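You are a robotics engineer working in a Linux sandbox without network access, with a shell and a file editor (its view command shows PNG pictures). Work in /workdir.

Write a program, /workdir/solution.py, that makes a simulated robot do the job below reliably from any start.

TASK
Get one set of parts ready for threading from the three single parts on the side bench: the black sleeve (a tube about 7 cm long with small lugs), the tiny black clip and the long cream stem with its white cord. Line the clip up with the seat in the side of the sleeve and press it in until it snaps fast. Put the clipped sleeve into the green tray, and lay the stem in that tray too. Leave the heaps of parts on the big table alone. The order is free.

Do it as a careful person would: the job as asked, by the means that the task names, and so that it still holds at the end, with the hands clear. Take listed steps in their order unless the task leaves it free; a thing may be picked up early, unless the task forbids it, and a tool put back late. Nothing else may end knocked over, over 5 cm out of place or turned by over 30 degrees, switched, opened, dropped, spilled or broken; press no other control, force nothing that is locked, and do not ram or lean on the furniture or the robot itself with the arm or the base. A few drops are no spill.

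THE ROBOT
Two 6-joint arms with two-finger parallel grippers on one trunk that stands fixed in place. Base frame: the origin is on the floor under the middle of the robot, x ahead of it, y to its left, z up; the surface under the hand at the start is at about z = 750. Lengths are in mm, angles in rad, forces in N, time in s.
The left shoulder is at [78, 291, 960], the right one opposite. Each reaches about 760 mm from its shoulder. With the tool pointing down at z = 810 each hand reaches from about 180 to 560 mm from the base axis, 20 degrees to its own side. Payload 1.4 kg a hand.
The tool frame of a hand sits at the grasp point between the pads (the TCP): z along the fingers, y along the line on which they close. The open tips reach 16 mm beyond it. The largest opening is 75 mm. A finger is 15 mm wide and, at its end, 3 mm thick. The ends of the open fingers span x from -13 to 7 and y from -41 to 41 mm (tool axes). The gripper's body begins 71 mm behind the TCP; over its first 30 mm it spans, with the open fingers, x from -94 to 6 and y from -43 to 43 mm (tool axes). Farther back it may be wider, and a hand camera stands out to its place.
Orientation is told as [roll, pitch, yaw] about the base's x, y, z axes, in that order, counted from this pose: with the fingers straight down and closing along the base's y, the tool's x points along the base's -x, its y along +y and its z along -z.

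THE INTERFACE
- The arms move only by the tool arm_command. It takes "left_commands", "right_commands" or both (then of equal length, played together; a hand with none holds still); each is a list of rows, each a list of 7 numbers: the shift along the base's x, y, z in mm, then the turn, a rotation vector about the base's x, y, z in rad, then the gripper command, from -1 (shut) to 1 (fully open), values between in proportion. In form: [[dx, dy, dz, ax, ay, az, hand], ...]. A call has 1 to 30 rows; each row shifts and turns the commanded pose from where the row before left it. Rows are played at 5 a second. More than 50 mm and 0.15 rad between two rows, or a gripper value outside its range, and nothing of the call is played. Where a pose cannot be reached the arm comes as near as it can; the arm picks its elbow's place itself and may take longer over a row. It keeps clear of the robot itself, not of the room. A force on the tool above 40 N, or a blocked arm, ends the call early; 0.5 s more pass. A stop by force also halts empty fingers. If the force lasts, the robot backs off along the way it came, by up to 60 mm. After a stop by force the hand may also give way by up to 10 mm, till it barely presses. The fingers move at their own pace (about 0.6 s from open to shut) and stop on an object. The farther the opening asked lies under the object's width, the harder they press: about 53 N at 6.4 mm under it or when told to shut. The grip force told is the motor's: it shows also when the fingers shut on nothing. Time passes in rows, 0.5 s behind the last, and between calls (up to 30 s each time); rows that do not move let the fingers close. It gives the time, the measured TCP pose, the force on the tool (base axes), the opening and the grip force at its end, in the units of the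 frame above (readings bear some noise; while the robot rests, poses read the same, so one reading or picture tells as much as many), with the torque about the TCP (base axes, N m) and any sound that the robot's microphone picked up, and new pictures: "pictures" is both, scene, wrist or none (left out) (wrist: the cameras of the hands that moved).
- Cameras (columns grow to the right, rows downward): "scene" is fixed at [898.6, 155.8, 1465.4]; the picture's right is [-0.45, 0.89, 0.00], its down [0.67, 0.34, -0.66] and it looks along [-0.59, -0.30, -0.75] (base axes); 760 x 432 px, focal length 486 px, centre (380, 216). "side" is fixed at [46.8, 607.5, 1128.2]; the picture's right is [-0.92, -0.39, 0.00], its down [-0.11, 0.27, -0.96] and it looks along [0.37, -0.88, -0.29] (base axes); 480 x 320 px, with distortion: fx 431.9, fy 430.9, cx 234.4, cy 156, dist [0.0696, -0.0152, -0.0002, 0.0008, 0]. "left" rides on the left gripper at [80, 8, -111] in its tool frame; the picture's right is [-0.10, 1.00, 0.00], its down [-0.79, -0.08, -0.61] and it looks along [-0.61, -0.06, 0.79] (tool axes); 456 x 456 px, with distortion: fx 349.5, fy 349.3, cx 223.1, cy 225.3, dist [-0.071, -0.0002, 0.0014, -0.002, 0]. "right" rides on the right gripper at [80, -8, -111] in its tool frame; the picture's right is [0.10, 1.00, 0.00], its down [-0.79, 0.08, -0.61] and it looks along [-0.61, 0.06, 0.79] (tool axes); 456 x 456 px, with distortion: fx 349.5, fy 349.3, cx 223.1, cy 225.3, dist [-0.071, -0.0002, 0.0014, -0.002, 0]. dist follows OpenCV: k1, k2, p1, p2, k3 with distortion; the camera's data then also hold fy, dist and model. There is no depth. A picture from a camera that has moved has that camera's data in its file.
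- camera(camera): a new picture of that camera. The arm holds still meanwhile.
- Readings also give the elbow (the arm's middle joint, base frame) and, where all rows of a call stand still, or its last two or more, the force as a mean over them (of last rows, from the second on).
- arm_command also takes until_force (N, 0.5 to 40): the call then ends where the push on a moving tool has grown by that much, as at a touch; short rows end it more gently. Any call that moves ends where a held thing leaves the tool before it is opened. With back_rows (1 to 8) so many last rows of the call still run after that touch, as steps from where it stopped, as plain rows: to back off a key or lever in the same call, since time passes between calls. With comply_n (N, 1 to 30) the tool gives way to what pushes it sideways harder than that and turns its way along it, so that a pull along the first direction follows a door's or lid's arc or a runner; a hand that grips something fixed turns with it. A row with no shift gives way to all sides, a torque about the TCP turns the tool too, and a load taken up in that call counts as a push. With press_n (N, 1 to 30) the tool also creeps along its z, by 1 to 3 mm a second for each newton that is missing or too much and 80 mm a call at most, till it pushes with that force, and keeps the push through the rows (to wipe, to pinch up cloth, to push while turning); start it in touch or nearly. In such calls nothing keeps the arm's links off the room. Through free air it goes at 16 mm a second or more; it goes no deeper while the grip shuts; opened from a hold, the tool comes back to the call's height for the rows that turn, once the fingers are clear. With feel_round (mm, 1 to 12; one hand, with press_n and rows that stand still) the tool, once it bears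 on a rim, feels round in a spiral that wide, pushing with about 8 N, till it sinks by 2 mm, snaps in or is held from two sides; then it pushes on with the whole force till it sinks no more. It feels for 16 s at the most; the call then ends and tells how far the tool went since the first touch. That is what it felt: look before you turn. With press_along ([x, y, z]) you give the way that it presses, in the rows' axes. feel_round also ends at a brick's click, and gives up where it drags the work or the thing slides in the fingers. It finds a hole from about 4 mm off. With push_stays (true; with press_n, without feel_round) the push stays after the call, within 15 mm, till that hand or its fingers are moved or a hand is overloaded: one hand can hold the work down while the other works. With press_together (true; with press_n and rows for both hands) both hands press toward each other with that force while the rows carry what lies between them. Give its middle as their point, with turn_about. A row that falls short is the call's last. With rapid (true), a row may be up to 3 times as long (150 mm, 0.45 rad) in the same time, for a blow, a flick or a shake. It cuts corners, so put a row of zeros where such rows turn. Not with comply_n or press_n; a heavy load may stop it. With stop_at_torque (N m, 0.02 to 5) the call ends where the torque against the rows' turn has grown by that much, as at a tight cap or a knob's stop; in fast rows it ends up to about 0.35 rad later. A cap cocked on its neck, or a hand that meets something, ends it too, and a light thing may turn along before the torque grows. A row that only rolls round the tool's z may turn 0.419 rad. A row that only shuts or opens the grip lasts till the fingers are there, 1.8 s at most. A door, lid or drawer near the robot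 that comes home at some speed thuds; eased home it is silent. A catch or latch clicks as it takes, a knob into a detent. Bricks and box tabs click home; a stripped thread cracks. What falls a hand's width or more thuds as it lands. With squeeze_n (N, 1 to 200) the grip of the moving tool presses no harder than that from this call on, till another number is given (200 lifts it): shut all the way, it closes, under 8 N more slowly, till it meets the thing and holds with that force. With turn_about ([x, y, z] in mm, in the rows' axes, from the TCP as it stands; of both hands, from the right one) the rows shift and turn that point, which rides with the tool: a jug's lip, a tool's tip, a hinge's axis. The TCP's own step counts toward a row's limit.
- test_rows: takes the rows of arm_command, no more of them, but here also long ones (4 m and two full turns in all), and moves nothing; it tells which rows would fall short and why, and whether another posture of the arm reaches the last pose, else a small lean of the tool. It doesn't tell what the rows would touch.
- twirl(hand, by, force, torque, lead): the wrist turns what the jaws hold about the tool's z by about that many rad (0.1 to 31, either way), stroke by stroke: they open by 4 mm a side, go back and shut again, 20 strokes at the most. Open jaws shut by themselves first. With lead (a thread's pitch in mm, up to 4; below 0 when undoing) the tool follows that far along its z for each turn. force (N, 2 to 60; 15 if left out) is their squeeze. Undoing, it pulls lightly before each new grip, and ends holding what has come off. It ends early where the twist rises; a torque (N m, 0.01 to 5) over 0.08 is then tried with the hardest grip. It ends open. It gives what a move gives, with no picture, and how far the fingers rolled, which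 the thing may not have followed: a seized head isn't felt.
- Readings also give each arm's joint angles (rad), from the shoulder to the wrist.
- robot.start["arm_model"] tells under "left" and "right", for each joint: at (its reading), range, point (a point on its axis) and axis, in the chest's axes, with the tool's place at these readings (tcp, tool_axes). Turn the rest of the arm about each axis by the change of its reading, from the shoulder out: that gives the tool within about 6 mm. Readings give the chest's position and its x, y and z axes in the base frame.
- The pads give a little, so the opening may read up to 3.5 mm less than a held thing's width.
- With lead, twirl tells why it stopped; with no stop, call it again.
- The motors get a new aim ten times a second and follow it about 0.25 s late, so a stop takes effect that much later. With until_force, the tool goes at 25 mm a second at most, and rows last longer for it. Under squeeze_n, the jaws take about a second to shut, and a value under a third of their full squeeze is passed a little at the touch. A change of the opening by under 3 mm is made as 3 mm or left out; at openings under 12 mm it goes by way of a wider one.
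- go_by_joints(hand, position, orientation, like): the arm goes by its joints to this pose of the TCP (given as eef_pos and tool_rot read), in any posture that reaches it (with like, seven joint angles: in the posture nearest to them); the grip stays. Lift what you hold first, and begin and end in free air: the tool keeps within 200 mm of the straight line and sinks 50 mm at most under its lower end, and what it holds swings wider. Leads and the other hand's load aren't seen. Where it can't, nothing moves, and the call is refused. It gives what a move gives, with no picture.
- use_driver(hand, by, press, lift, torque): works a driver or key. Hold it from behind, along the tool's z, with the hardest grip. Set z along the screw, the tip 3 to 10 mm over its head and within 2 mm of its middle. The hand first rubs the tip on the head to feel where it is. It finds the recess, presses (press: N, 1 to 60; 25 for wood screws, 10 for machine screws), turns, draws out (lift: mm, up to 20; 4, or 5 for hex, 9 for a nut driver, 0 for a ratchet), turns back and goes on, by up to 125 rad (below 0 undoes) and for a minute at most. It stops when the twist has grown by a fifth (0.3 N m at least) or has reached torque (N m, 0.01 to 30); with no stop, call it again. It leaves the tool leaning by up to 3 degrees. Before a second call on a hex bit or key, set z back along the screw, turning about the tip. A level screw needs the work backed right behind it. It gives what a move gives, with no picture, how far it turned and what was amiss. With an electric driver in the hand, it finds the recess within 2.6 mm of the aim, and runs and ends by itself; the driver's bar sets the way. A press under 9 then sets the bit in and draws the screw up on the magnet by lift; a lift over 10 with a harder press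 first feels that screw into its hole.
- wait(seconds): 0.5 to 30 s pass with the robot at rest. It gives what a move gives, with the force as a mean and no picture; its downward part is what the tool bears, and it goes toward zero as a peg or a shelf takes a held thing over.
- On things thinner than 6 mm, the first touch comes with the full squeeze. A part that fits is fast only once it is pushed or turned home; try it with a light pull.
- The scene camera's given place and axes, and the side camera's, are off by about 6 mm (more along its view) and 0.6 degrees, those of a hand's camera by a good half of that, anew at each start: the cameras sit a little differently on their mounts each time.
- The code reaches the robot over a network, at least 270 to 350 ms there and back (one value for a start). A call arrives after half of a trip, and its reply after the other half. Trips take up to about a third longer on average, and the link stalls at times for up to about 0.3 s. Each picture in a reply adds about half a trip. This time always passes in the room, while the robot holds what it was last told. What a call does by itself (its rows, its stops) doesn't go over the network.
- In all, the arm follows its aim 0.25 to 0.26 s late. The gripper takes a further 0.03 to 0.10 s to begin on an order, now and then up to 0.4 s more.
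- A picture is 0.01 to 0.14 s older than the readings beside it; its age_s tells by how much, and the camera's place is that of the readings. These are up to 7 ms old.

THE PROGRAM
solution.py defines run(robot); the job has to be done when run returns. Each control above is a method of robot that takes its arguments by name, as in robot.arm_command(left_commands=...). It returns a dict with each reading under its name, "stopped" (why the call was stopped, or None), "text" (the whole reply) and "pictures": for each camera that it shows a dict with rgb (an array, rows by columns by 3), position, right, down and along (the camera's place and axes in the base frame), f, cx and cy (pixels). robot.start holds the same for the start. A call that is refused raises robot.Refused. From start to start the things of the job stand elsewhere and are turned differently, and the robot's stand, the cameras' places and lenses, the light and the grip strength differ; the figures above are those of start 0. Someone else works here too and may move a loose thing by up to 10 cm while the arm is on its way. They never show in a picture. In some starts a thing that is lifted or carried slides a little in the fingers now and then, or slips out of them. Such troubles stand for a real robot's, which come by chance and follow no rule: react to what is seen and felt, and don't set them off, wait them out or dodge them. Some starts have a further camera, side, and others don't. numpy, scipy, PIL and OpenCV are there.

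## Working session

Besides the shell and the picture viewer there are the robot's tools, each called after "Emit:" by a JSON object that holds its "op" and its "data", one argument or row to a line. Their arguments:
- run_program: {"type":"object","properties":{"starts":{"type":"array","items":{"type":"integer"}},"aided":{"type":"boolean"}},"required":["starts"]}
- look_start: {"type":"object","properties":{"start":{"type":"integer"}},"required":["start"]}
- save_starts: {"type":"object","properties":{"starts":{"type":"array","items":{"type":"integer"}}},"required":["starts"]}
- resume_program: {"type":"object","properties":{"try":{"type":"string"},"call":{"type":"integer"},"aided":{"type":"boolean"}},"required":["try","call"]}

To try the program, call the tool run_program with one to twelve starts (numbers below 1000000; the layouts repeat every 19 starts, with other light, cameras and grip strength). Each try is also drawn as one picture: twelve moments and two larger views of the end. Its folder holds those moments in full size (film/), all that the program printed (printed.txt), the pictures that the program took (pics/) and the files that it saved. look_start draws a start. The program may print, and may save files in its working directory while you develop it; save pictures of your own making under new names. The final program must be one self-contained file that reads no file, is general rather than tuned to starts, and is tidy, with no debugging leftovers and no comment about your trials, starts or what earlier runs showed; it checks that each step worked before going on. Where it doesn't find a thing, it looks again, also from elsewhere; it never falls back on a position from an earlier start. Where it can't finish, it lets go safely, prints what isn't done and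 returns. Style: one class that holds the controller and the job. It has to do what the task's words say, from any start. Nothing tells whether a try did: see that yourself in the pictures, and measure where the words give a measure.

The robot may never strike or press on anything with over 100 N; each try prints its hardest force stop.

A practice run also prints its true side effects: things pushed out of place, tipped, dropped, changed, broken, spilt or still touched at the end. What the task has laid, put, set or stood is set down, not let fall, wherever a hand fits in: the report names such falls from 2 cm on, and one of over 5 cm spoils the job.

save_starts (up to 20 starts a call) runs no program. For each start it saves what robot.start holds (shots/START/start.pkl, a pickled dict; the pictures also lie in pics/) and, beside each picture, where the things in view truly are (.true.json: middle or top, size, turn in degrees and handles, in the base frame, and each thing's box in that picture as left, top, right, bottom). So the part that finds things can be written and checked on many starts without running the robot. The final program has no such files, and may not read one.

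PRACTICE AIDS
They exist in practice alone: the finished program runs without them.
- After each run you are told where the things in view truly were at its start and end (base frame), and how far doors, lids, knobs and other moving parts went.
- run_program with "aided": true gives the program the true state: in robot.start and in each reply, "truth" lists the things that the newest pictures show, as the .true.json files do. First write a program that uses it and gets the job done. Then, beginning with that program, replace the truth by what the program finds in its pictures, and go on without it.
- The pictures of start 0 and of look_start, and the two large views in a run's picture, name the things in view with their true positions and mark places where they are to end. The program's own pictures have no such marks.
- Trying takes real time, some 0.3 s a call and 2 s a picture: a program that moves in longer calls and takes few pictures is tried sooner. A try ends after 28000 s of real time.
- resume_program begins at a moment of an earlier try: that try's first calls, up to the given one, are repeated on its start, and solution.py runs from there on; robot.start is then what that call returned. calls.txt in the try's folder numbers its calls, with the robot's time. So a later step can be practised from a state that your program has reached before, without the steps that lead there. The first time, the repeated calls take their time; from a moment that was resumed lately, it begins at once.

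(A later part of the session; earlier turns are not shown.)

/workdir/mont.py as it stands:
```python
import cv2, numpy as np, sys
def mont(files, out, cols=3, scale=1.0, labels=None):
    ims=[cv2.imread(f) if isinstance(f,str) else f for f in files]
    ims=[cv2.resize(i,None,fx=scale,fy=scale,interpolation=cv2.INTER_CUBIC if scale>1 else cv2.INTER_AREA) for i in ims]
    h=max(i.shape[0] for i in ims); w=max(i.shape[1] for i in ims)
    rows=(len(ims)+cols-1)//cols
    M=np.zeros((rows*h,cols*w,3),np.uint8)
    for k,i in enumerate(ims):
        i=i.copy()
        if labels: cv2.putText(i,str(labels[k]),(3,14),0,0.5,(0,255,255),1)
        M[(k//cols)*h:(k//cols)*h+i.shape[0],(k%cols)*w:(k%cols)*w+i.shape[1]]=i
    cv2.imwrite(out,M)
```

View /workdir/v/a.png

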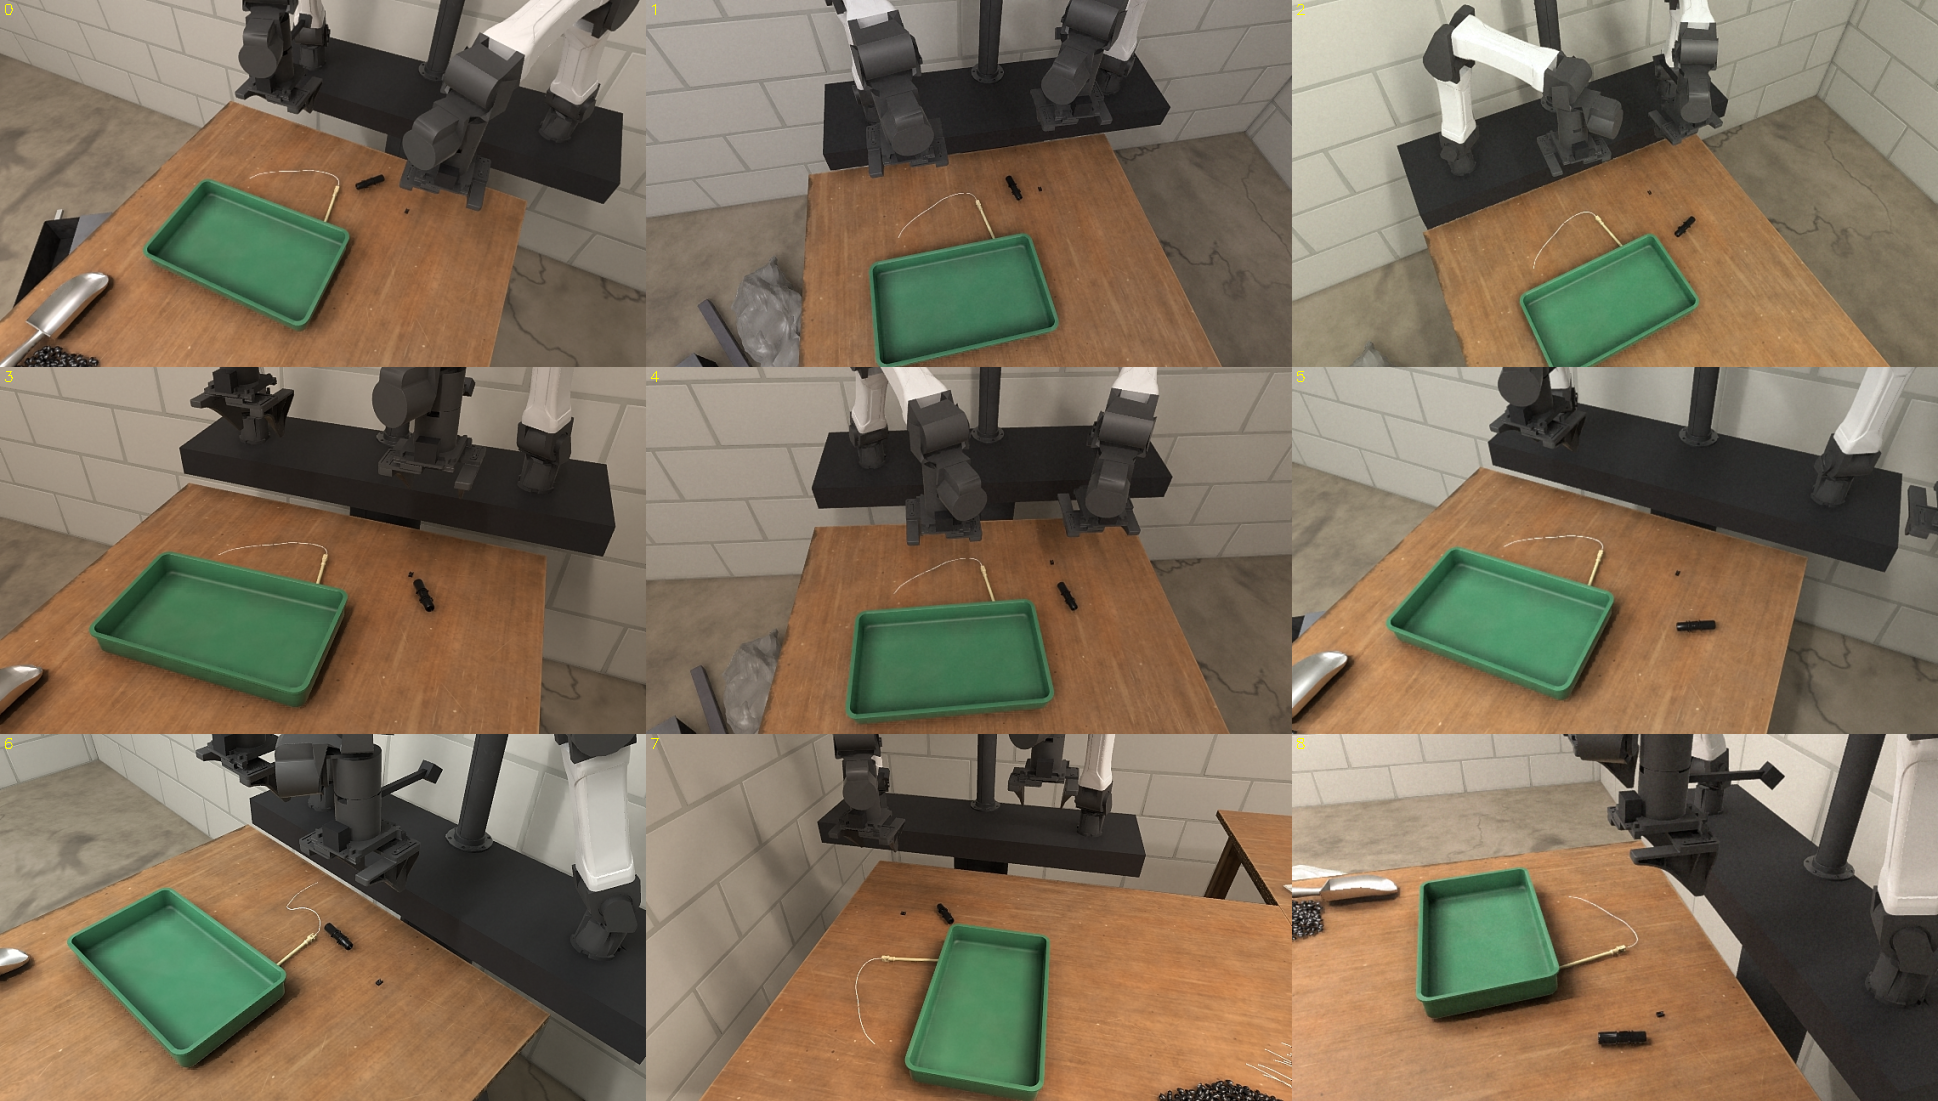

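View /workdir/v/b.png

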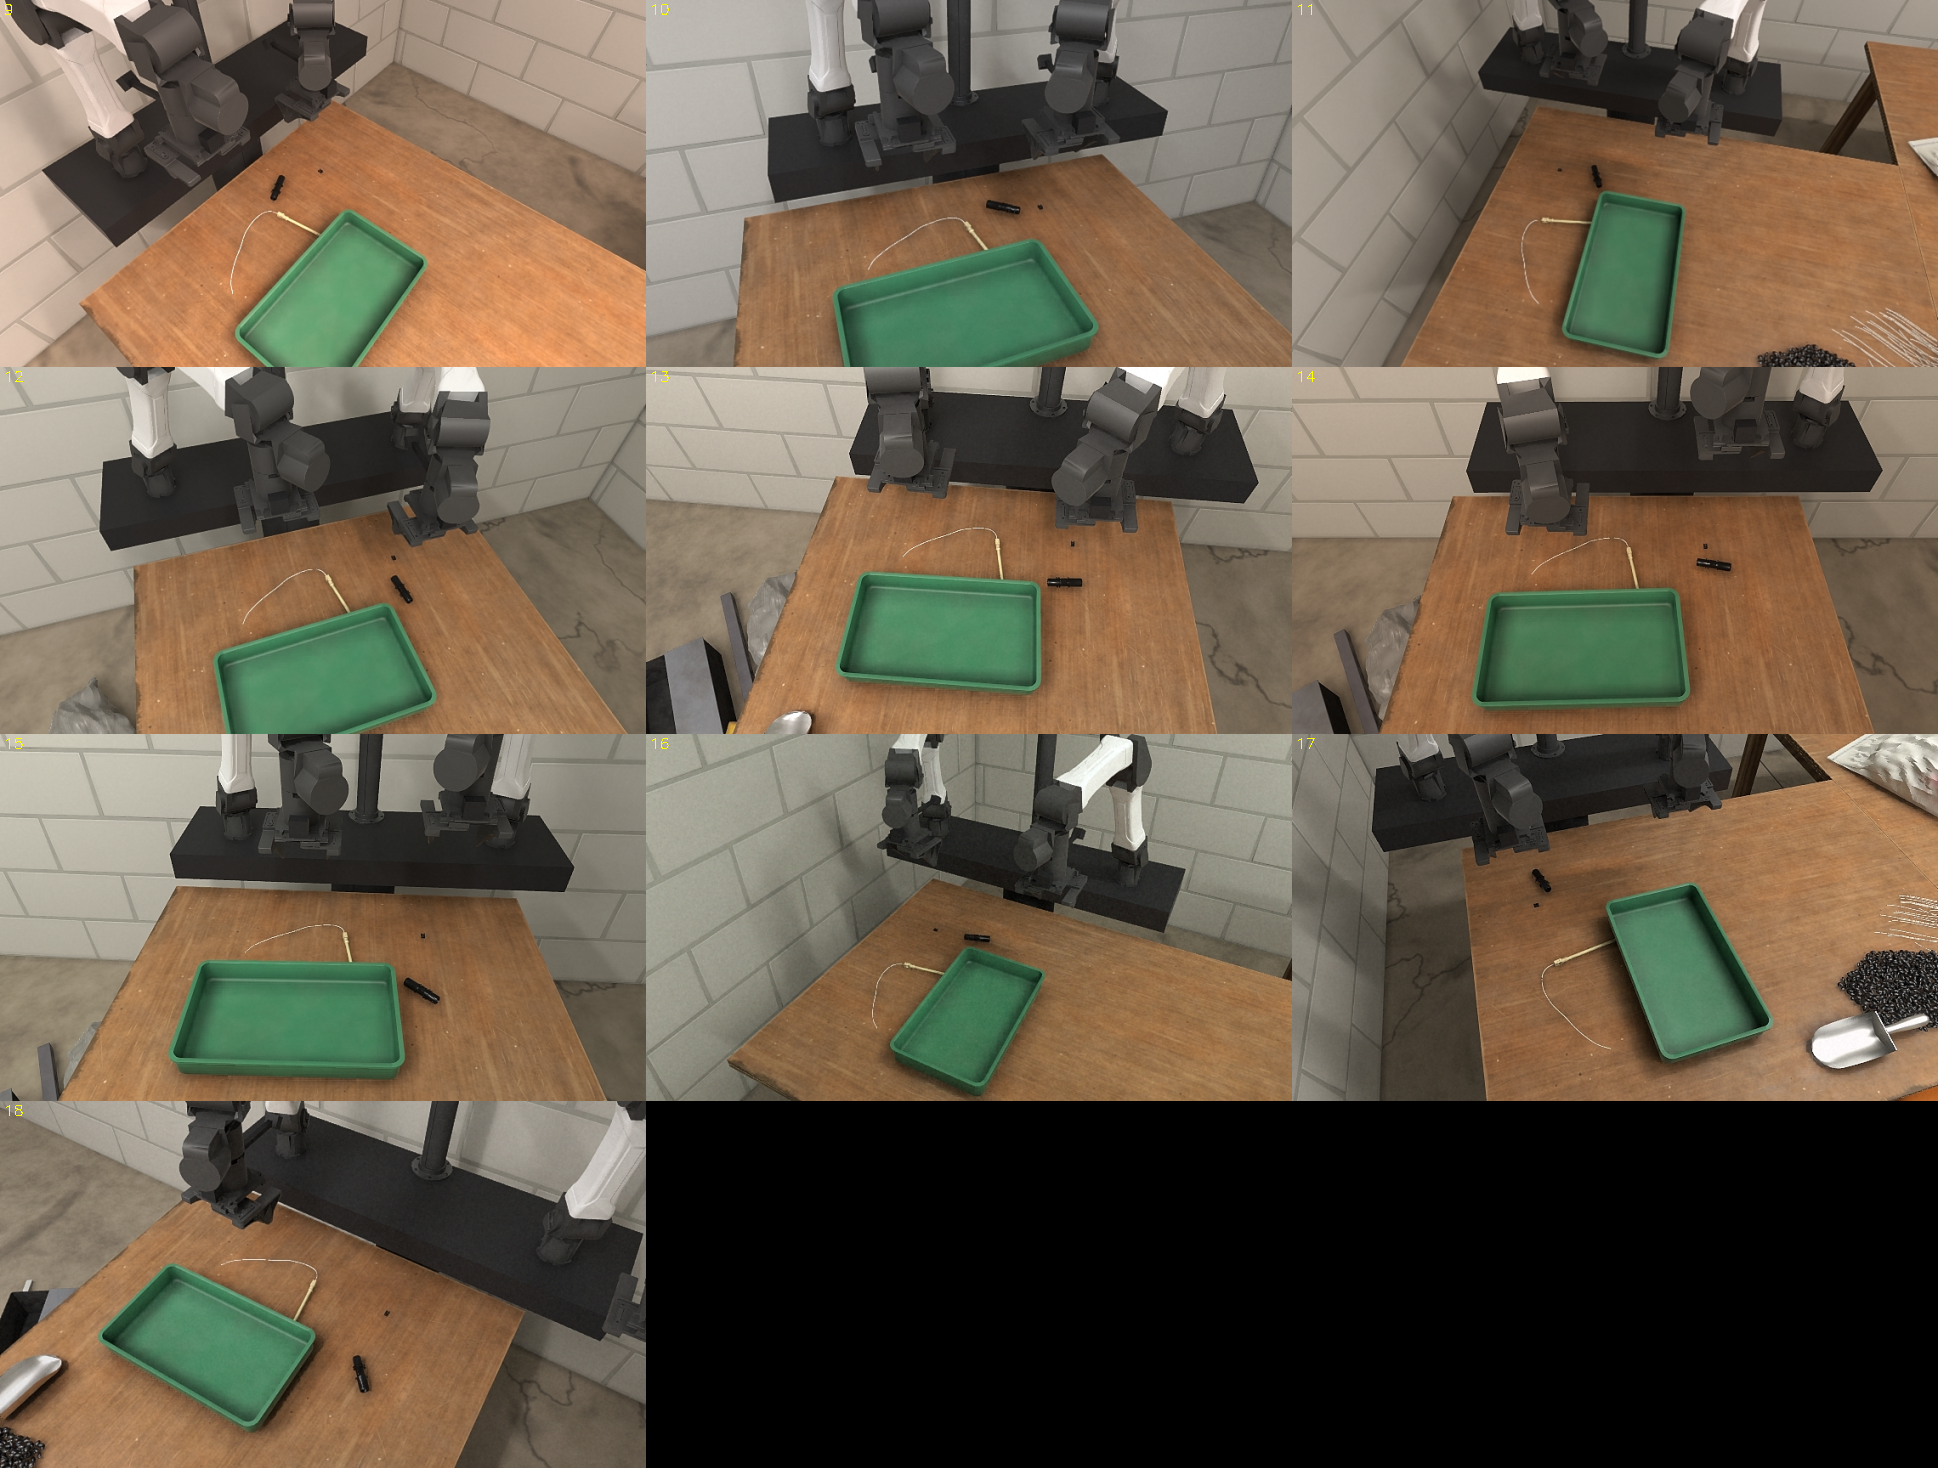

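```bash
cd /workdir; cat > lib0.py <<'EOF'
import numpy as np, cv2, pickle, time
from scipy.spatial.transform import Rotation as Rot
R0=np.diag([-1.,1.,-1.])
def rpy2R(r): return Rot.from_euler('xyz',r).as_matrix()@R0
def R2rpy(R): return Rot.from_matrix(R@R0).as_euler('xyz')
class X:
    def __init__(s,robot):
        s.r=robot; s.last=robot.start; s.log=[]
        s.cmd={h:[np.array(s.last[h+'_eef_pos'],float),rpy2R(s.last[h+'_tool_rot'])] for h in('left','right')}
        s.g={'left':1.,'right':1.}
        s.rec('start',s.last)
    def rec(s,tag,o):
        s.last=o
        s.log.append((tag,{k:v for k,v in o.items() if k!='arm_model'},{h:[a.copy() for a in v] for h,v in s.cmd.items()}))
    def save(s):
        pickle.dump(s.log,open('log.pkl','wb'))
    def pose(s,h): return np.array(s.last[h+'_eef_pos'],float),rpy2R(s.last[h+'_tool_rot'])
    def go(s,h,p=None,R=None,g=None,step=30,rest=0,tag='',pictures='none',**kw):
        p0,Ra=s.cmd[h]
        p=p0 if p is None else np.array(p,float); R=Ra if R is None else R
        if g is not None: s.g[h]=g
        d=p-p0; w=Rot.from_matrix(R@Ra.T).as_rotvec()
        n=max(1,int(np.ceil(max(np.linalg.norm(d)/step,np.linalg.norm(w)/0.13))))
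        rows=[[*(d/n),*(w/n),s.g[h]]]*n+[[0]*6+[s.g[h]]]*rest
        rows=[[float(x) for x in r] for r in rows]
        while rows:
            a,rows=rows[:30],rows[30:]
            k=dict(kw)
            if not rows and pictures!='none': k['pictures']=pictures
            o=s.r.arm_command(**{h+'_commands':a},**k)
            if o['stopped']: break
        s.cmd[h]=[p,R]
        s.rec(tag,o)
        q,Q=s.pose(h)
        print(tag,h,'t',o['clock'],'cmd',p.round(1),'err',(q-p).round(1),'rerr',np.degrees(Rot.from_matrix(Q@R.T).as_rotvec()).round(1),'F',o[h+'_force'],'gap',o[h+'_finger_gap'],o[h+'_finger_force'],o['stopped'] or '')
        return o
    def cam(s,c,tag=''):
        o=s.r.camera(camera=c); s.log.append((tag,o,None)); return o
EOF
cat > e1.py <<'EOF'
def run(robot):
    x=X(robot)
    print(robot.start.keys()); print(robot.start.get('truth'))
    o=x.go('left',[330,70,850],rpy2R([0,0,0]),pictures='wrist',tag='c1',rest=2)
    print(o['text']); print(o.keys())
    x.go('left',tag='zero')
    x.go('left',tag='zero')
    x.go('left',[360,70,790],rpy2R([0,0,0]),pictures='wrist',tag='c2',rest=2)
    x.go('left',[340,70,790],rpy2R([0,0.5,0]),pictures='wrist',tag='c3',rest=2)
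    x.go('left',[340,70,850],rpy2R([0,0,0]),tag='up',rest=2)
    x.go('left',[300,200,900],rpy2R([0,0,0]),tag='away',rest=2)
    x.go('right',[330,-32,850],rpy2R([0,0,0]),pictures='wrist',tag='s1',rest=2)
    x.go('right',[340,-32,795],rpy2R([0,0,0]),pictures='wrist',tag='s2',rest=2)
    x.go('right',[325,-8,795],rpy2R([0,0,0.89]),pictures='wrist',tag='s3',rest=2)
    x.go('right',[320,-2,795],rpy2R([0,0,0.89]),g=-1,pictures='wrist',tag='s4',rest=4)
    o=x.cam('scene'); print(o['text'],o.keys())
    x.save()
EOF
cat lib0.py e1.py > solution.py
```

```text
(no output)
```

Emit:
{"op": "run_program", "data": {
  "starts": [0],
  "aided": true
}}

```text
start 0: the program ran to its end; ended at 24 s after 12 calls; force stops 0; side effects: none; picture: runs/002_start0/film.png
truly, at the start (base frame, mm): spare black sleeve middle [294.0, -32.0, 758.0], turned -39.0 degrees; green tray middle [575.0, -173.0, 776.0], turned 2.0 degrees; spare stem middle [439.0, -74.0, 754.0], turned 10.0 degrees; loose clip middle [330.0, 70.0, 752.0], turned 180.0 degrees; stem's tied cord middle [339.0, -191.0, 752.0]
truly, at the end (base frame, mm): spare black sleeve middle [294.0, -32.0, 758.0], turned -39.0 degrees; green tray middle [575.0, -173.0, 776.0], turned 2.0 degrees; spare stem middle [439.0, -74.0, 754.0], turned 10.0 degrees; loose clip middle [330.0, 70.0, 752.0], turned 180.0 degrees; stem's tied cord middle [339.0, -191.0, 752.0]
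.1, 0.3, 1.2] gap 75.0 0.0 
clock: 1.9
left_eef_pos: [331.7, 68.9, 856.2]
left_tool_rot: [-0.014, -0.005, -0.002]
left_force: [0.1, 0.3, 1.2]
left_mean force: [0.57, 0.12, 1.8]
left_moment: [0.0, 0.05, -0.01]
left_finger_gap: 75.0
left_finger_force: 0.0
left_joint angles: [0.628, 0.531, 0.0, 1.651, 0.949, 1.564, 0.627]
left_elbow: [184.0, 210.1, 1188.1]
right_eef_pos: [342.7, -194.7, 966.2]
right_tool_rot: [0.005, 0.002, 0.0]
right_force: [-0.4, -0.9, 0.5]
right_mean force: [-0.24, 0.23, 0.03]
right_moment: [0.0, 0.01, -0.02]
right_finger_gap: 75.0
right_finger_force: 0.1
right_joint angles: [0.309, 0.272, 0.0, 1.569, 1.299, 1.566, 0.309]
right_elbow: [147.0, -272.0, 1214.0]
left joints allow a turn about the tool's z of: [2.793, -1.396]
chest position: [-0.1, -0.1, 960.0]
chest axes: [[1.0, 0.0, 0.0], [0.0, 1.0, 0.0], [0.0, 0.0, 1.0]]
dict_keys(['stopped', 'text', 'clock', 'left_eef_pos', 'left_tool_rot', 'left_force', 'left_mean force', 'left_moment', 'left_finger_gap', 'left_finger_force', 'left_joint angles', 'left_elbow', 'right_eef_pos', 'right_tool_rot', 'right_force', 'right_mean force', 'right_moment', 'right_finger_gap', 'right_finger_force', 'right_joint angles', 'right_elbow', "left joints allow a turn about the tool's z of", 'chest position', 'chest axes', 'truth', 'pictures'])
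zero left t 3.2 cmd [330.  70. 850.] err [ 1.6 -1.1  6.1] rerr [-0.8 -0.3 -0.1] F [1.1, -0.2, 1.2] gap 75.0 0.2 
zero left t 4.3 cmd [330.  70. 850.] err [ 1.6 -1.1  6.1] rerr [-0.7 -0.3 -0.1] F [0.3, 0.2, 1.4] gap 75.0 0.1 
c2 left t 6.2 cmd [360.  70. 790.] err [-1.8 -1.9  5.6] rerr [-0.2 -0.   0.1] F [-3.7, 2.1, 1.0] gap 75.0 0.0 
c3 left t 8.5 cmd [340.  70. 790.] err [ 0.7 -0.8  2.5] rerr [ 0.1 -0.9  0.1] F [-5.2, 2.2, 1.4] gap 75.0 0.1 
up left t 10.8 cmd [340.  70. 850.] err [ 1.2 -0.8 -2.6] rerr [ 0.   0.7 -0.1] F [3.2, -1.4, 0.0] gap 75.0 0.1 
away left t 13.1 cmd [300. 200. 900.] err [ 2.4 -2.7 -3. ] rerr [-0.2  0.2  0.2] F [1.3, -1.3, 0.7] gap 75.0 0.1 
s1 right t 15.7 cmd [330. -32. 850.] err [-1.2 -2.9  3.2] rerr [0.3 0.1 0.2] F [-2.4, -3.4, 0.1] gap 75.0 0.1 
s2 right t 17.6 cmd [340. -32. 795.] err [0.1 2.3 6.7] rerr [ 0.7 -0.3  0.1] F [0.0, 0.4, 0.7] gap 75.0 0.0 
s3 right t 20.5 cmd [325.  -8. 795.] err [ 0.9 -0.5  2.1] rerr [ 0.3 -0.1 -0.4] F [-1.3, -1.9, 0.5] gap 75.0 0.1 
s4 right t 22.6 cmd [320.  -2. 795.] err [ 0.1 -1.5  1.9] rerr [ 0.3 -0.1  0.1] F [-2.9, -4.0, 0.1] gap 0.0 38.6 
taken dict_keys(['stopped', 'text', 'taken', 'truth', 'pictures'])
```

```bash
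cd /workdir; ls -R runs/002_start0; cat runs/002_start0/calls.txt | cut -c1-250; head -c 2500 runs/002_start0/printed.txt; python3 -c "
from mont import *
import glob
f=sorted(glob.glob('runs/002_start0/pics/*left.png')+glob.glob('runs/002_start0/pics/*right.png'))
print(f)
mont(f,'v/a.png',4,1.0,[x[-13:] for x in f])
"
```

```text
runs/002_start0:
calls.txt
film
film.png
log.pkl
pics
printed.txt
solution.py

runs/002_start0/film:
00_0s.png
01_0s.png
02_6s.png
03_6s.png
04_13s.png
05_13s.png
06_21s.png
07_21s.png
08_23s.png
09_23s.png
10_24s.png
11_24s.png

runs/002_start0/pics:
000_left.json
000_left.png
000_right.json
000_right.png
000_scene.json
000_scene.png
000_side.json
000_side.png
001_left.json
001_left.png
004_left.json
004_left.png
006_left.json
006_left.png
010_right.json
010_right.png
011_right.json
011_right.png
012_right.json
012_right.png
014_right.json
014_right.png
015_scene.json
015_scene.png
1 1.9 s arm_command
2 3.2 s arm_command
3 4.3 s arm_command
4 6.2 s arm_command
5 8.5 s arm_command
6 10.8 s arm_command
7 13.1 s arm_command
8 15.7 s arm_command
9 17.6 s arm_command
10 20.5 s arm_command
11 22.6 s arm_command
12 23.2 s camera
dict_keys(['stopped', 'text', 'clock', 'left_eef_pos', 'left_tool_rot', 'left_force', 'left_moment', 'left_finger_gap', 'left_finger_force', 'left_joint angles', 'left_elbow', 'right_eef_pos', 'right_tool_rot', 'right_force', 'right_moment', 'right_finger_gap', 'right_finger_force', 'right_joint angles', 'right_elbow', 'chest position', 'chest axes', 'truth', 'pictures', 'arm_model'])
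[{'name': 'spare black sleeve', 'centre': [294.0, -32.0, 758.0], 'size': [68.0, 23.0, 17.0], 'yaw': -39.0, 'tilt': 0, 'foot_top_z': [750.0, 767.0]}, {'name': 'green tray', 'centre': [575.0, -173.0, 776.0], 'size': [200.0, 340.0, 45.0], 'yaw': 2.0, 'tilt': 1, 'foot_top_z': [750.0, 803.0]}, {'name': 'spare stem', 'centre': [439.0, -74.0, 754.0], 'size': [203.0, 12.0, 8.0], 'yaw': 10.0, 'tilt': 90, 'foot_top_z': [747.0, 762.0]}, {'name': 'loose clip', 'centre': [330.0, 70.0, 752.0], 'size': [12.0, 8.0, 5.0], 'yaw': 180.0, 'tilt': 0, 'foot_top_z': [750.0, 755.0]}, {'name': "stem's tied cord", 'centre': [339.0, -191.0, 752.0], 'corners': [[339.0, -92.0, 756.0], [311.0, -109.0, 754.0], [402.0, -289.0, 751.0], [402.0, -289.0, 751.0]], 'top_z': 756.0}]
c1 left t 1.9 cmd [330.  70. 850.] err [ 1.7 -1.1  6.2] rerr [-0.8 -0.3 -0.1] F [0.1, 0.3, 1.2] gap 75.0 0.0 
clock: 1.9
left_eef_pos: [331.7, 68.9, 856.2]
left_tool_rot: [-0.014, -0.005, -0.002]
left_force: [0.1, 0.3, 1.2]
left_mean force: [0.57, 0.12, 1.8]
left_moment: [0.0, 0.05, -0.01]
left_finger_gap: 75.0
left_finger_force: 0.0
left_joint angles: [0.628, 0.531, 0.0, 1.651, 0.949, 1.564, 0.627]
left_elbow: [184.0, 210.1, 1188.1]
right_eef_pos: [342.7, -194.7, 966.2]
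right_tool_rot: [0.005, 0.002, 0.0]
right_force: [-0.4, -0.9, 0.5]
right_mean force: [-0.24, 0.23, 0.03]
right_moment: [0.0, 0.01, -0.02]
right_finger_gap: 75.0
right_finger_force: 0.1
right_joint angles: [0.309, 0.272, 0.0, 1.569, 1.299, 1.566, 0.309]
right_elbow: [147.0, -272.0, 1214.0]
left joints allow a turn about the tool's z of: [2.793, -1.396]
chest position: [-0.1, -0.1, 960.0]
chest axes: [[1.0, 0.0, 0.0], [0.0, 1.0, 0.0], [0.0, 0.0, 1.0]]
dict_keys(['stopped', 'text', 'clock', 'left_eef_pos', 'left_tool_rot', 'left_force', 'left_mean force', 'left_moment', 'left_finger_gap', 'left_finger_force', 'left_joint angles', 'left_elbow', 'right_eef_pos', 'right_tool_rot', 'right_force', 'right_mean force', 'right_moment', 'right_finger_gap', 'right_finger_force', 'right_joint angles', 'right_elbow', "left joints allow a turn about the tool's z of", 'chest position',['runs/002_start0/pics/000_left.png', 'runs/002_start0/pics/000_right.png', 'runs/002_start0/pics/001_left.png', 'runs/002_start0/pics/004_left.png', 'runs/002_start0/pics/006_left.png', 'runs/002_start0/pics/010_right.png', 'runs/002_start0/pics/011_right.png', 'runs/002_start0/pics/012_right.png', 'runs/002_start0/pics/014_right.png']
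```

View /workdir/v/a.png

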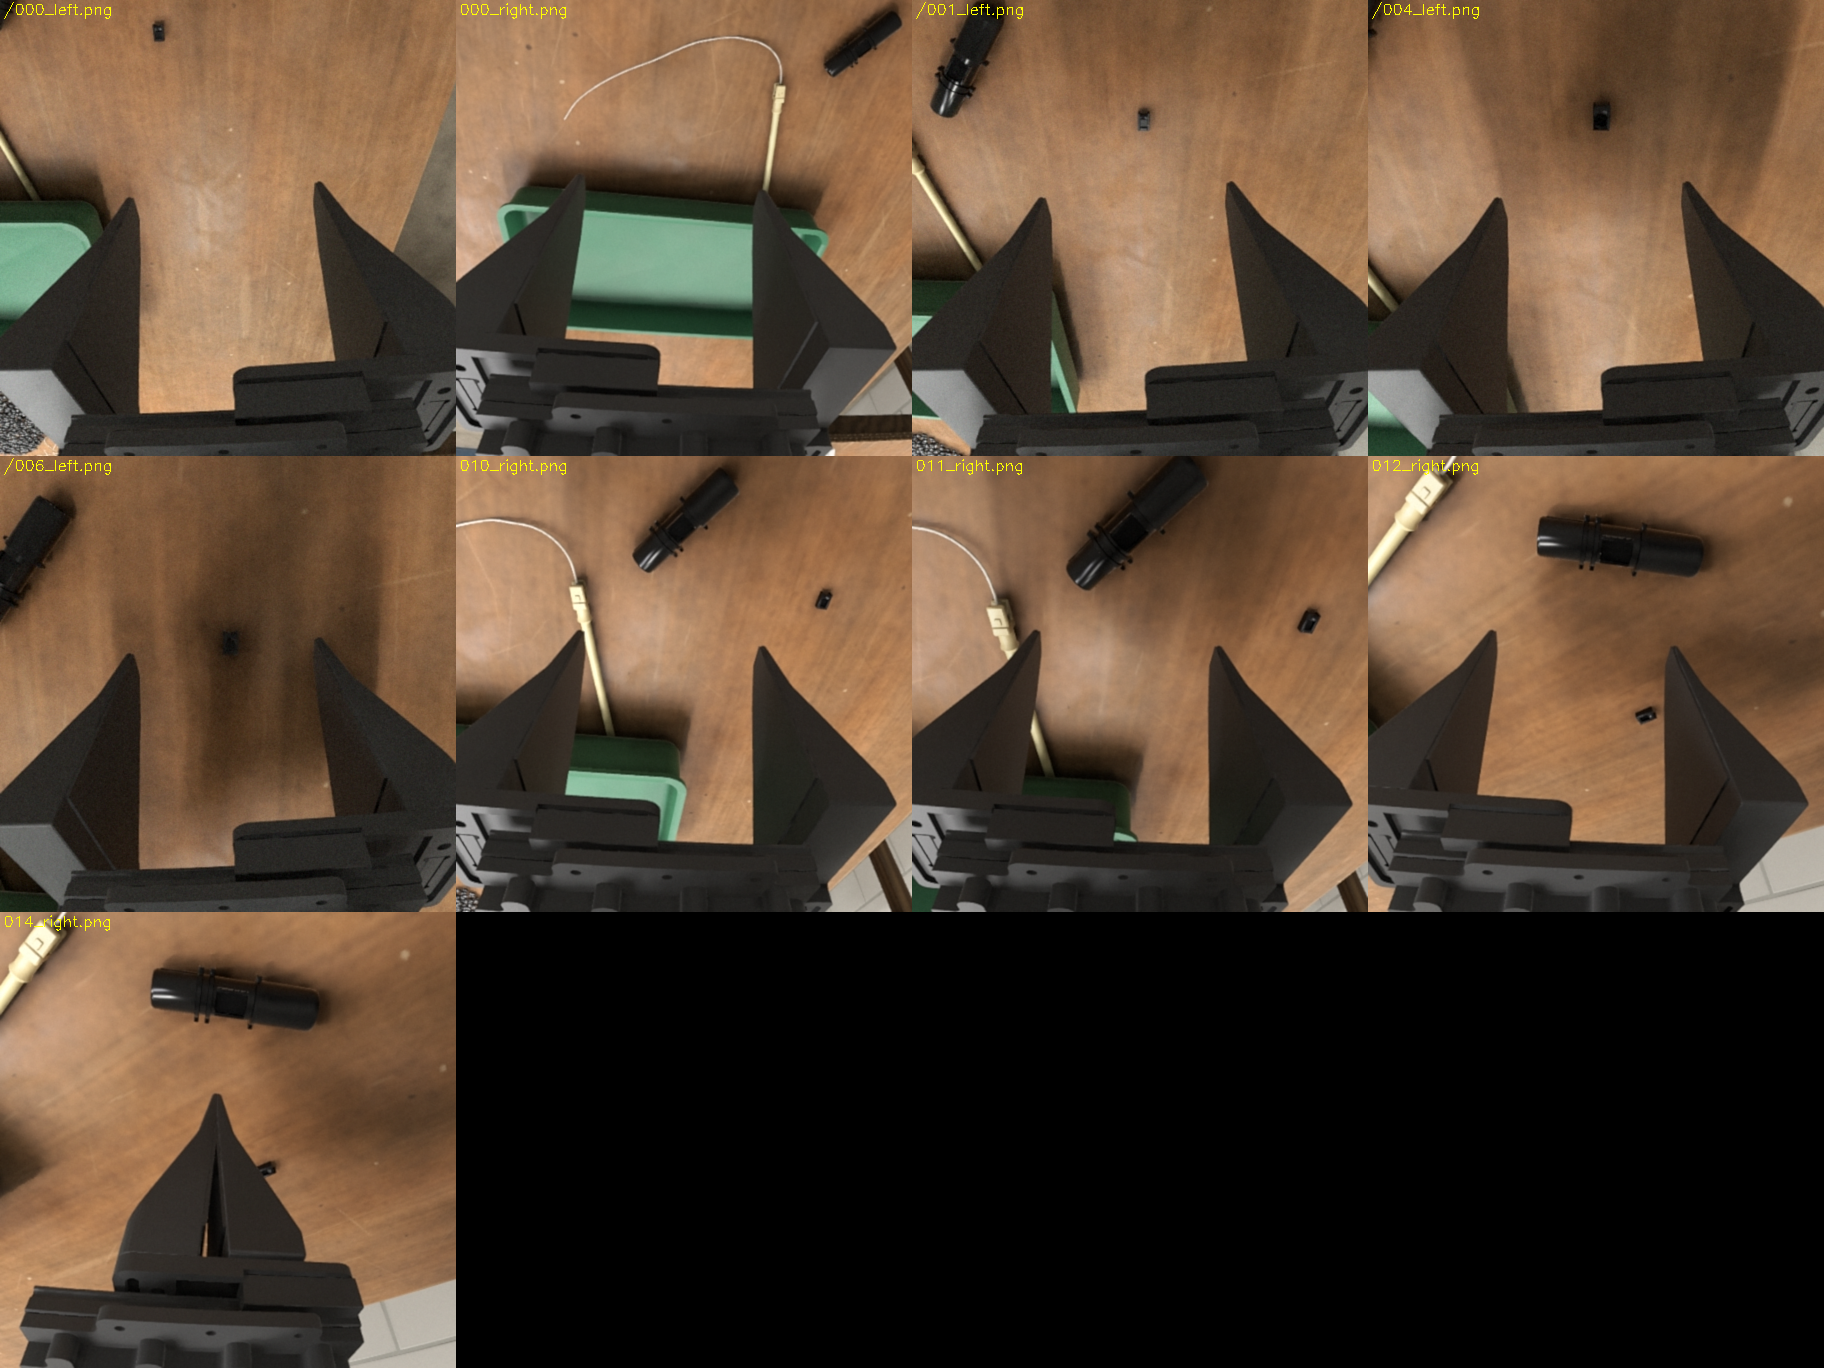

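```bash
cd /workdir; cat >> mont.py <<'EOF'
def crop(f,cx,cy,w,h,s=6,gam=0.5):
    i=cv2.imread(f) if isinstance(f,str) else f
    i=cv2.copyMakeBorder(i,300,300,300,300,cv2.BORDER_CONSTANT)
    cx=int(round(cx))+300;cy=int(round(cy))+300
    c=i[cy-h//2:cy+h//2,cx-w//2:cx+w//2]
    c=(255*(c/255.)**gam).astype(np.uint8)
    return cv2.resize(c,None,fx=s,fy=s,interpolation=cv2.INTER_CUBIC)
EOF
python3 -c "
from mont import *
d='runs/002_start0/pics/'
a=[crop(d+'014_right.png',235,85,190,100,4),crop(d+'011_right.png',225,65,190,130,4),crop(d+'010_right.png',230,65,190,130,4),crop(d+'001_left.png',60,65,190,130,4)]
mont(a,'v/a.png',2)
b=[crop(d+'001_left.png',232,120,40,40,8),crop(d+'004_left.png',233,116,40,40,8),crop(d+'006_left.png',230,187,40,40,8),crop(d+'010_right.png',368,143,40,40,8),crop(d+'011_right.png',397,165,40,40,8),crop(d+'012_right.png',278,259,40,40,8)]
mont(b,'v/b.png',3)
"
```

```text
(no output)
```

View /workdir/v/a.png

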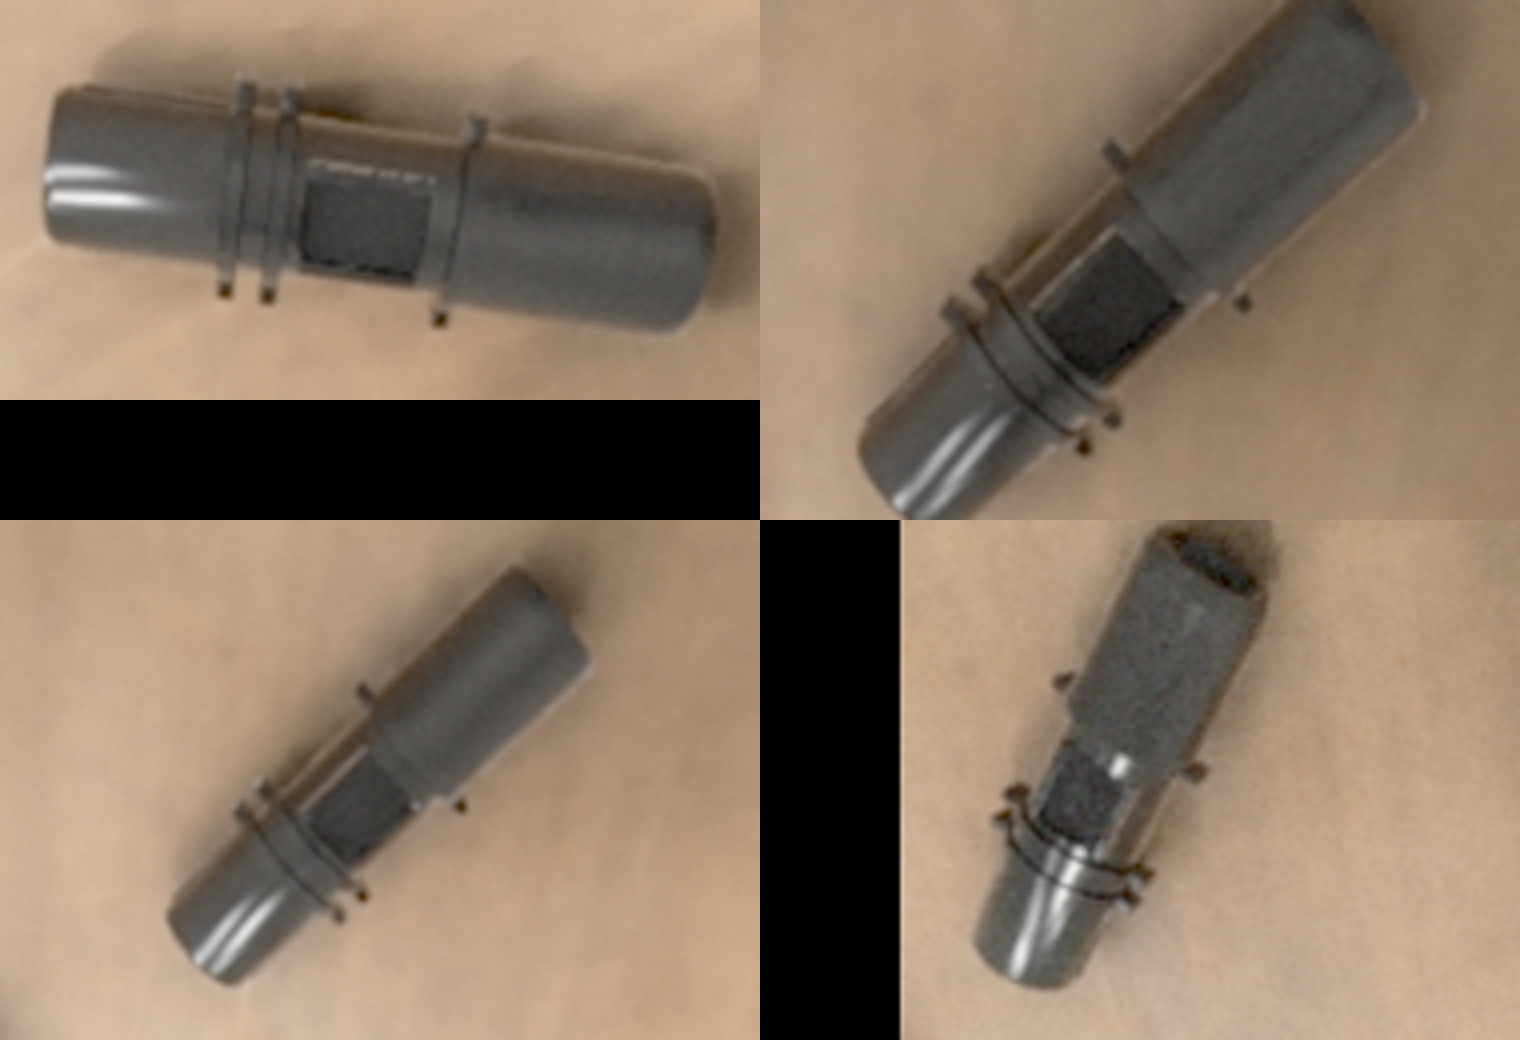

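View /workdir/v/b.png

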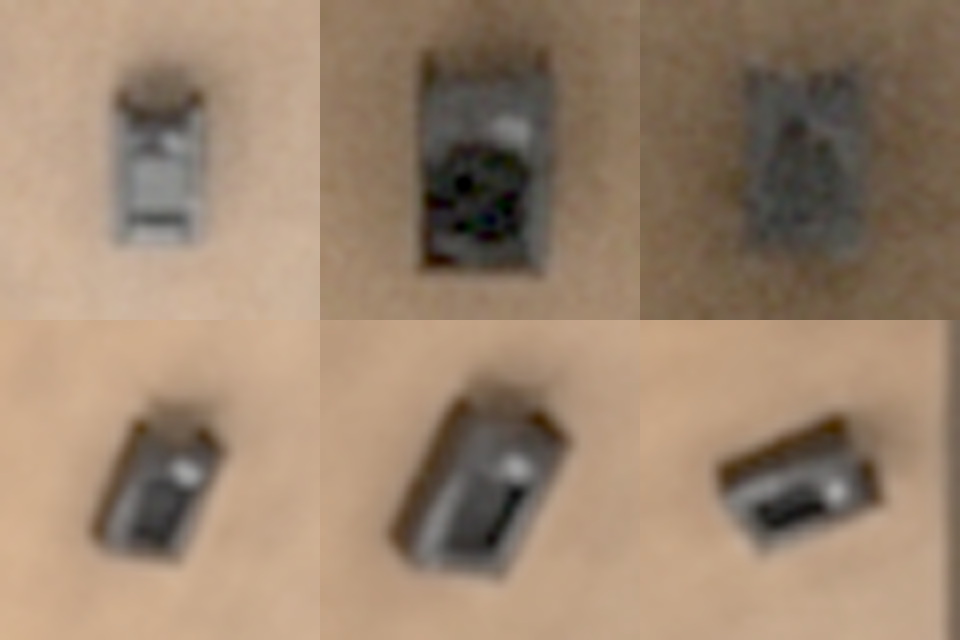

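```bash
cd /workdir; cat >> lib0.py <<'EOF'
class Arm:
    def __init__(s,m,chest):
        k=[0,1,3,4,5,6]
        s.at=np.array(m['at'])[k]; s.pt=np.array(m['point'])[k]+chest; s.ax=np.array(m['axis'])[k]; s.ax/=np.linalg.norm(s.ax,axis=1)[:,None]
        s.rng=np.array(m['range'])[k]
        s.p=np.array(m['tcp'])+chest
        u,_,v=np.linalg.svd(np.array(m['tool_axes']).T); s.R=u@v
    def fk(s,q,jac=False):
        R=np.eye(3); t=np.zeros(3); A=[];P=[]
        for i in range(6):
            A.append(R@s.ax[i]); P.append(R@s.pt[i]+t)
            Q=Rot.from_rotvec(s.ax[i]*(q[i]-s.at[i])).as_matrix()
            t=R@(s.pt[i]-Q@s.pt[i])+t; R=R@Q
        p=R@s.p+t
        if not jac: return p,R@s.R
        J=np.array([np.r_[np.cross(a,p-o),a] for a,o in zip(A,P)]).T
        return p,R@s.R,J
    def ik(s,p,R,q):
        q=np.array(q,float)
        for _ in range(30):
            a,B,J=s.fk(q,True)
            e=np.r_[p-a,Rot.from_matrix(R@B.T).as_rotvec()]
            d=np.linalg.solve(J,e); q+=d*min(1,0.3/max(1e-9,abs(d).max()))
            if abs(d).max()<1e-7: break
        return q
def joints(o,h): return np.array(o[h+'_joint angles'])[[0,1,3,4,5,6]]
EOF
cat > e2.py <<'EOF'
def run(robot):
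    x=X(robot)
    h='left'
    A=Arm(robot.start['arm_model'][h],np.array(robot.start['chest position']))
    x.go(h,[330,70,830],rpy2R([0,0,0]),tag='c1',rest=2)
    q0=A.ik(*x.cmd[h],joints(x.last,h))
    for j in range(6):
        for k in list(range(1,7))+list(range(5,-7,-1))+list(range(-5,1)):
            q=q0.copy(); q[j]+=k*0.005
            x.go(h,*A.fk(q),tag=f'j{j}',rest=0)
    x.save()
EOF
cat lib0.py e2.py > solution.py
```

```text
(no output)
```

Emit:
{"op": "run_program", "data": {
  "starts": [0],
  "aided": true
}}

```text
start 0: the program ran to its end; ended at 162 s after 145 calls; force stops 0; side effects: none; picture: runs/003_start0/film.png
truly, at the start (base frame, mm): spare black sleeve middle [294.0, -32.0, 758.0], turned -39.0 degrees; green tray middle [575.0, -173.0, 776.0], turned 2.0 degrees; spare stem middle [439.0, -74.0, 754.0], turned 10.0 degrees; loose clip middle [330.0, 70.0, 752.0], turned 180.0 degrees; stem's tied cord middle [339.0, -191.0, 752.0]
truly, at the end (base frame, mm): spare black sleeve middle [294.0, -32.0, 758.0], turned -39.0 degrees; green tray middle [575.0, -173.0, 776.0], turned 2.0 degrees; spare stem middle [439.0, -74.0, 754.0], turned 10.0 degrees; loose clip middle [330.0, 70.0, 752.0], turned 180.0 degrees; stem's tied cord middle [339.0, -191.0, 752.0]
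 -0.3  0.7] rerr [-0.4  0.1 -0.4] F [1.8, -1.5, -0.6] gap 75.0 0.0 
j5 left t 139.3 cmd [330.   69.1 830. ] err [ 0.1 -0.2  0.6] rerr [-0.4  0.1 -0.7] F [0.1, -0.4, 0.6] gap 75.0 0.0 
j5 left t 140.4 cmd [330.   68.9 830. ] err [ 0.4 -0.9  0.7] rerr [-0.4 -0.  -0.1] F [0.8, -0.3, 0.2] gap 75.0 0.0 
j5 left t 141.5 cmd [330.   68.7 830. ] err [ 0.5 -0.5  0.7] rerr [-0.4 -0.  -0.4] F [0.1, -1.6, 0.2] gap 75.0 0.0 
j5 left t 142.7 cmd [330.   68.9 830. ] err [ 0.5 -0.6  0.7] rerr [-0.4 -0.  -0.1] F [0.3, -0.4, 1.5] gap 75.0 0.0 
j5 left t 143.7 cmd [330.   69.1 830. ] err [-0.5 -0.2  0.6] rerr [-0.2  0.2  0.2] F [-2.6, 0.7, 0.9] gap 75.0 0.1 
j5 left t 144.8 cmd [330.   69.3 830. ] err [-0.3 -0.3  0.6] rerr [-0.3  0.2  0. ] F [-0.5, 0.0, 0.7] gap 75.0 0.1 
j5 left t 146.0 cmd [330.   69.6 830. ] err [-0.3 -0.6  0.6] rerr [-0.3  0.1  0.3] F [1.8, -0.1, 0.1] gap 75.0 0.2 
j5 left t 147.1 cmd [330.   69.8 830. ] err [-0.3 -0.7  0.6] rerr [-0.3  0.1  0.4] F [1.2, -0.5, 1.6] gap 75.0 0.0 
j5 left t 148.1 cmd [330.  70. 830.] err [-0.5 -1.   0.5] rerr [-0.3  0.1  0.5] F [-0.1, 0.2, 0.2] gap 75.0 0.1 
j5 left t 149.3 cmd [330.   70.2 830. ] err [-0.1 -0.6  0.4] rerr [-0.3  0.1  0.5] F [-1.6, 1.0, 0.1] gap 75.0 0.0 
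j5 left t 150.4 cmd [330.   70.4 830. ] err [-0.  -0.2  0.5] rerr [-0.2  0.1  0.2] F [-1.9, 1.8, -1.0] gap 75.0 0.1 
j5 left t 151.5 cmd [330.   70.7 830. ] err [-0.  -0.5  0.6] rerr [-0.3  0.1  0.3] F [0.5, -1.9, 0.1] gap 75.0 0.0 
j5 left t 152.6 cmd [330.   70.9 830. ] err [ 0.1 -0.4  0.4] rerr [-0.3  0.1  0.2] F [-0.6, 1.1, -0.1] gap 75.0 0.1 
j5 left t 153.7 cmd [330.   71.1 830. ] err [-0.1 -0.7  0.5] rerr [-0.3  0.1  0.3] F [-0.2, 0.4, 0.1] gap 75.0 0.1 
j5 left t 154.9 cmd [330.   71.3 830. ] err [-0.1 -0.8  0.5] rerr [-0.3  0.1  0.4] F [1.3, -1.0, 0.2] gap 75.0 0.1 
j5 left t 156.0 cmd [330.   71.1 830. ] err [-0.1 -0.6  0.4] rerr [-0.3  0.1  0.1] F [1.1, -0.9, 0.1] gap 75.0 0.0 
j5 left t 157.1 cmd [330.   70.9 830. ] err [ 0.2 -0.7  0.3] rerr [-0.3  0.  -0.2] F [0.8, -0.1, 0.0] gap 75.0 0.2 
j5 left t 158.2 cmd [330.   70.7 830. ] err [ 0.3 -0.6  0.3] rerr [-0.3  0.  -0.2] F [1.1, -0.1, 0.2] gap 75.0 0.1 
j5 left t 159.4 cmd [330.   70.4 830. ] err [ 0.3 -0.4  0. ] rerr [-0.2  0.  -0.2] F [-4.1, 2.7, 1.7] gap 75.0 0.1 
j5 left t 160.4 cmd [330.   70.2 830. ] err [ 0.5 -0.3  0.1] rerr [-0.3  0.  -0.5] F [-1.5, 0.4, 0.1] gap 75.0 0.1 
j5 left t 161.7 cmd [330.  70. 830.] err [-0.6  0.5 -0.5] rerr [-0.1  0.1 -0.3] F [-4.3, 2.5, 0.6] gap 75.0 0.1
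```

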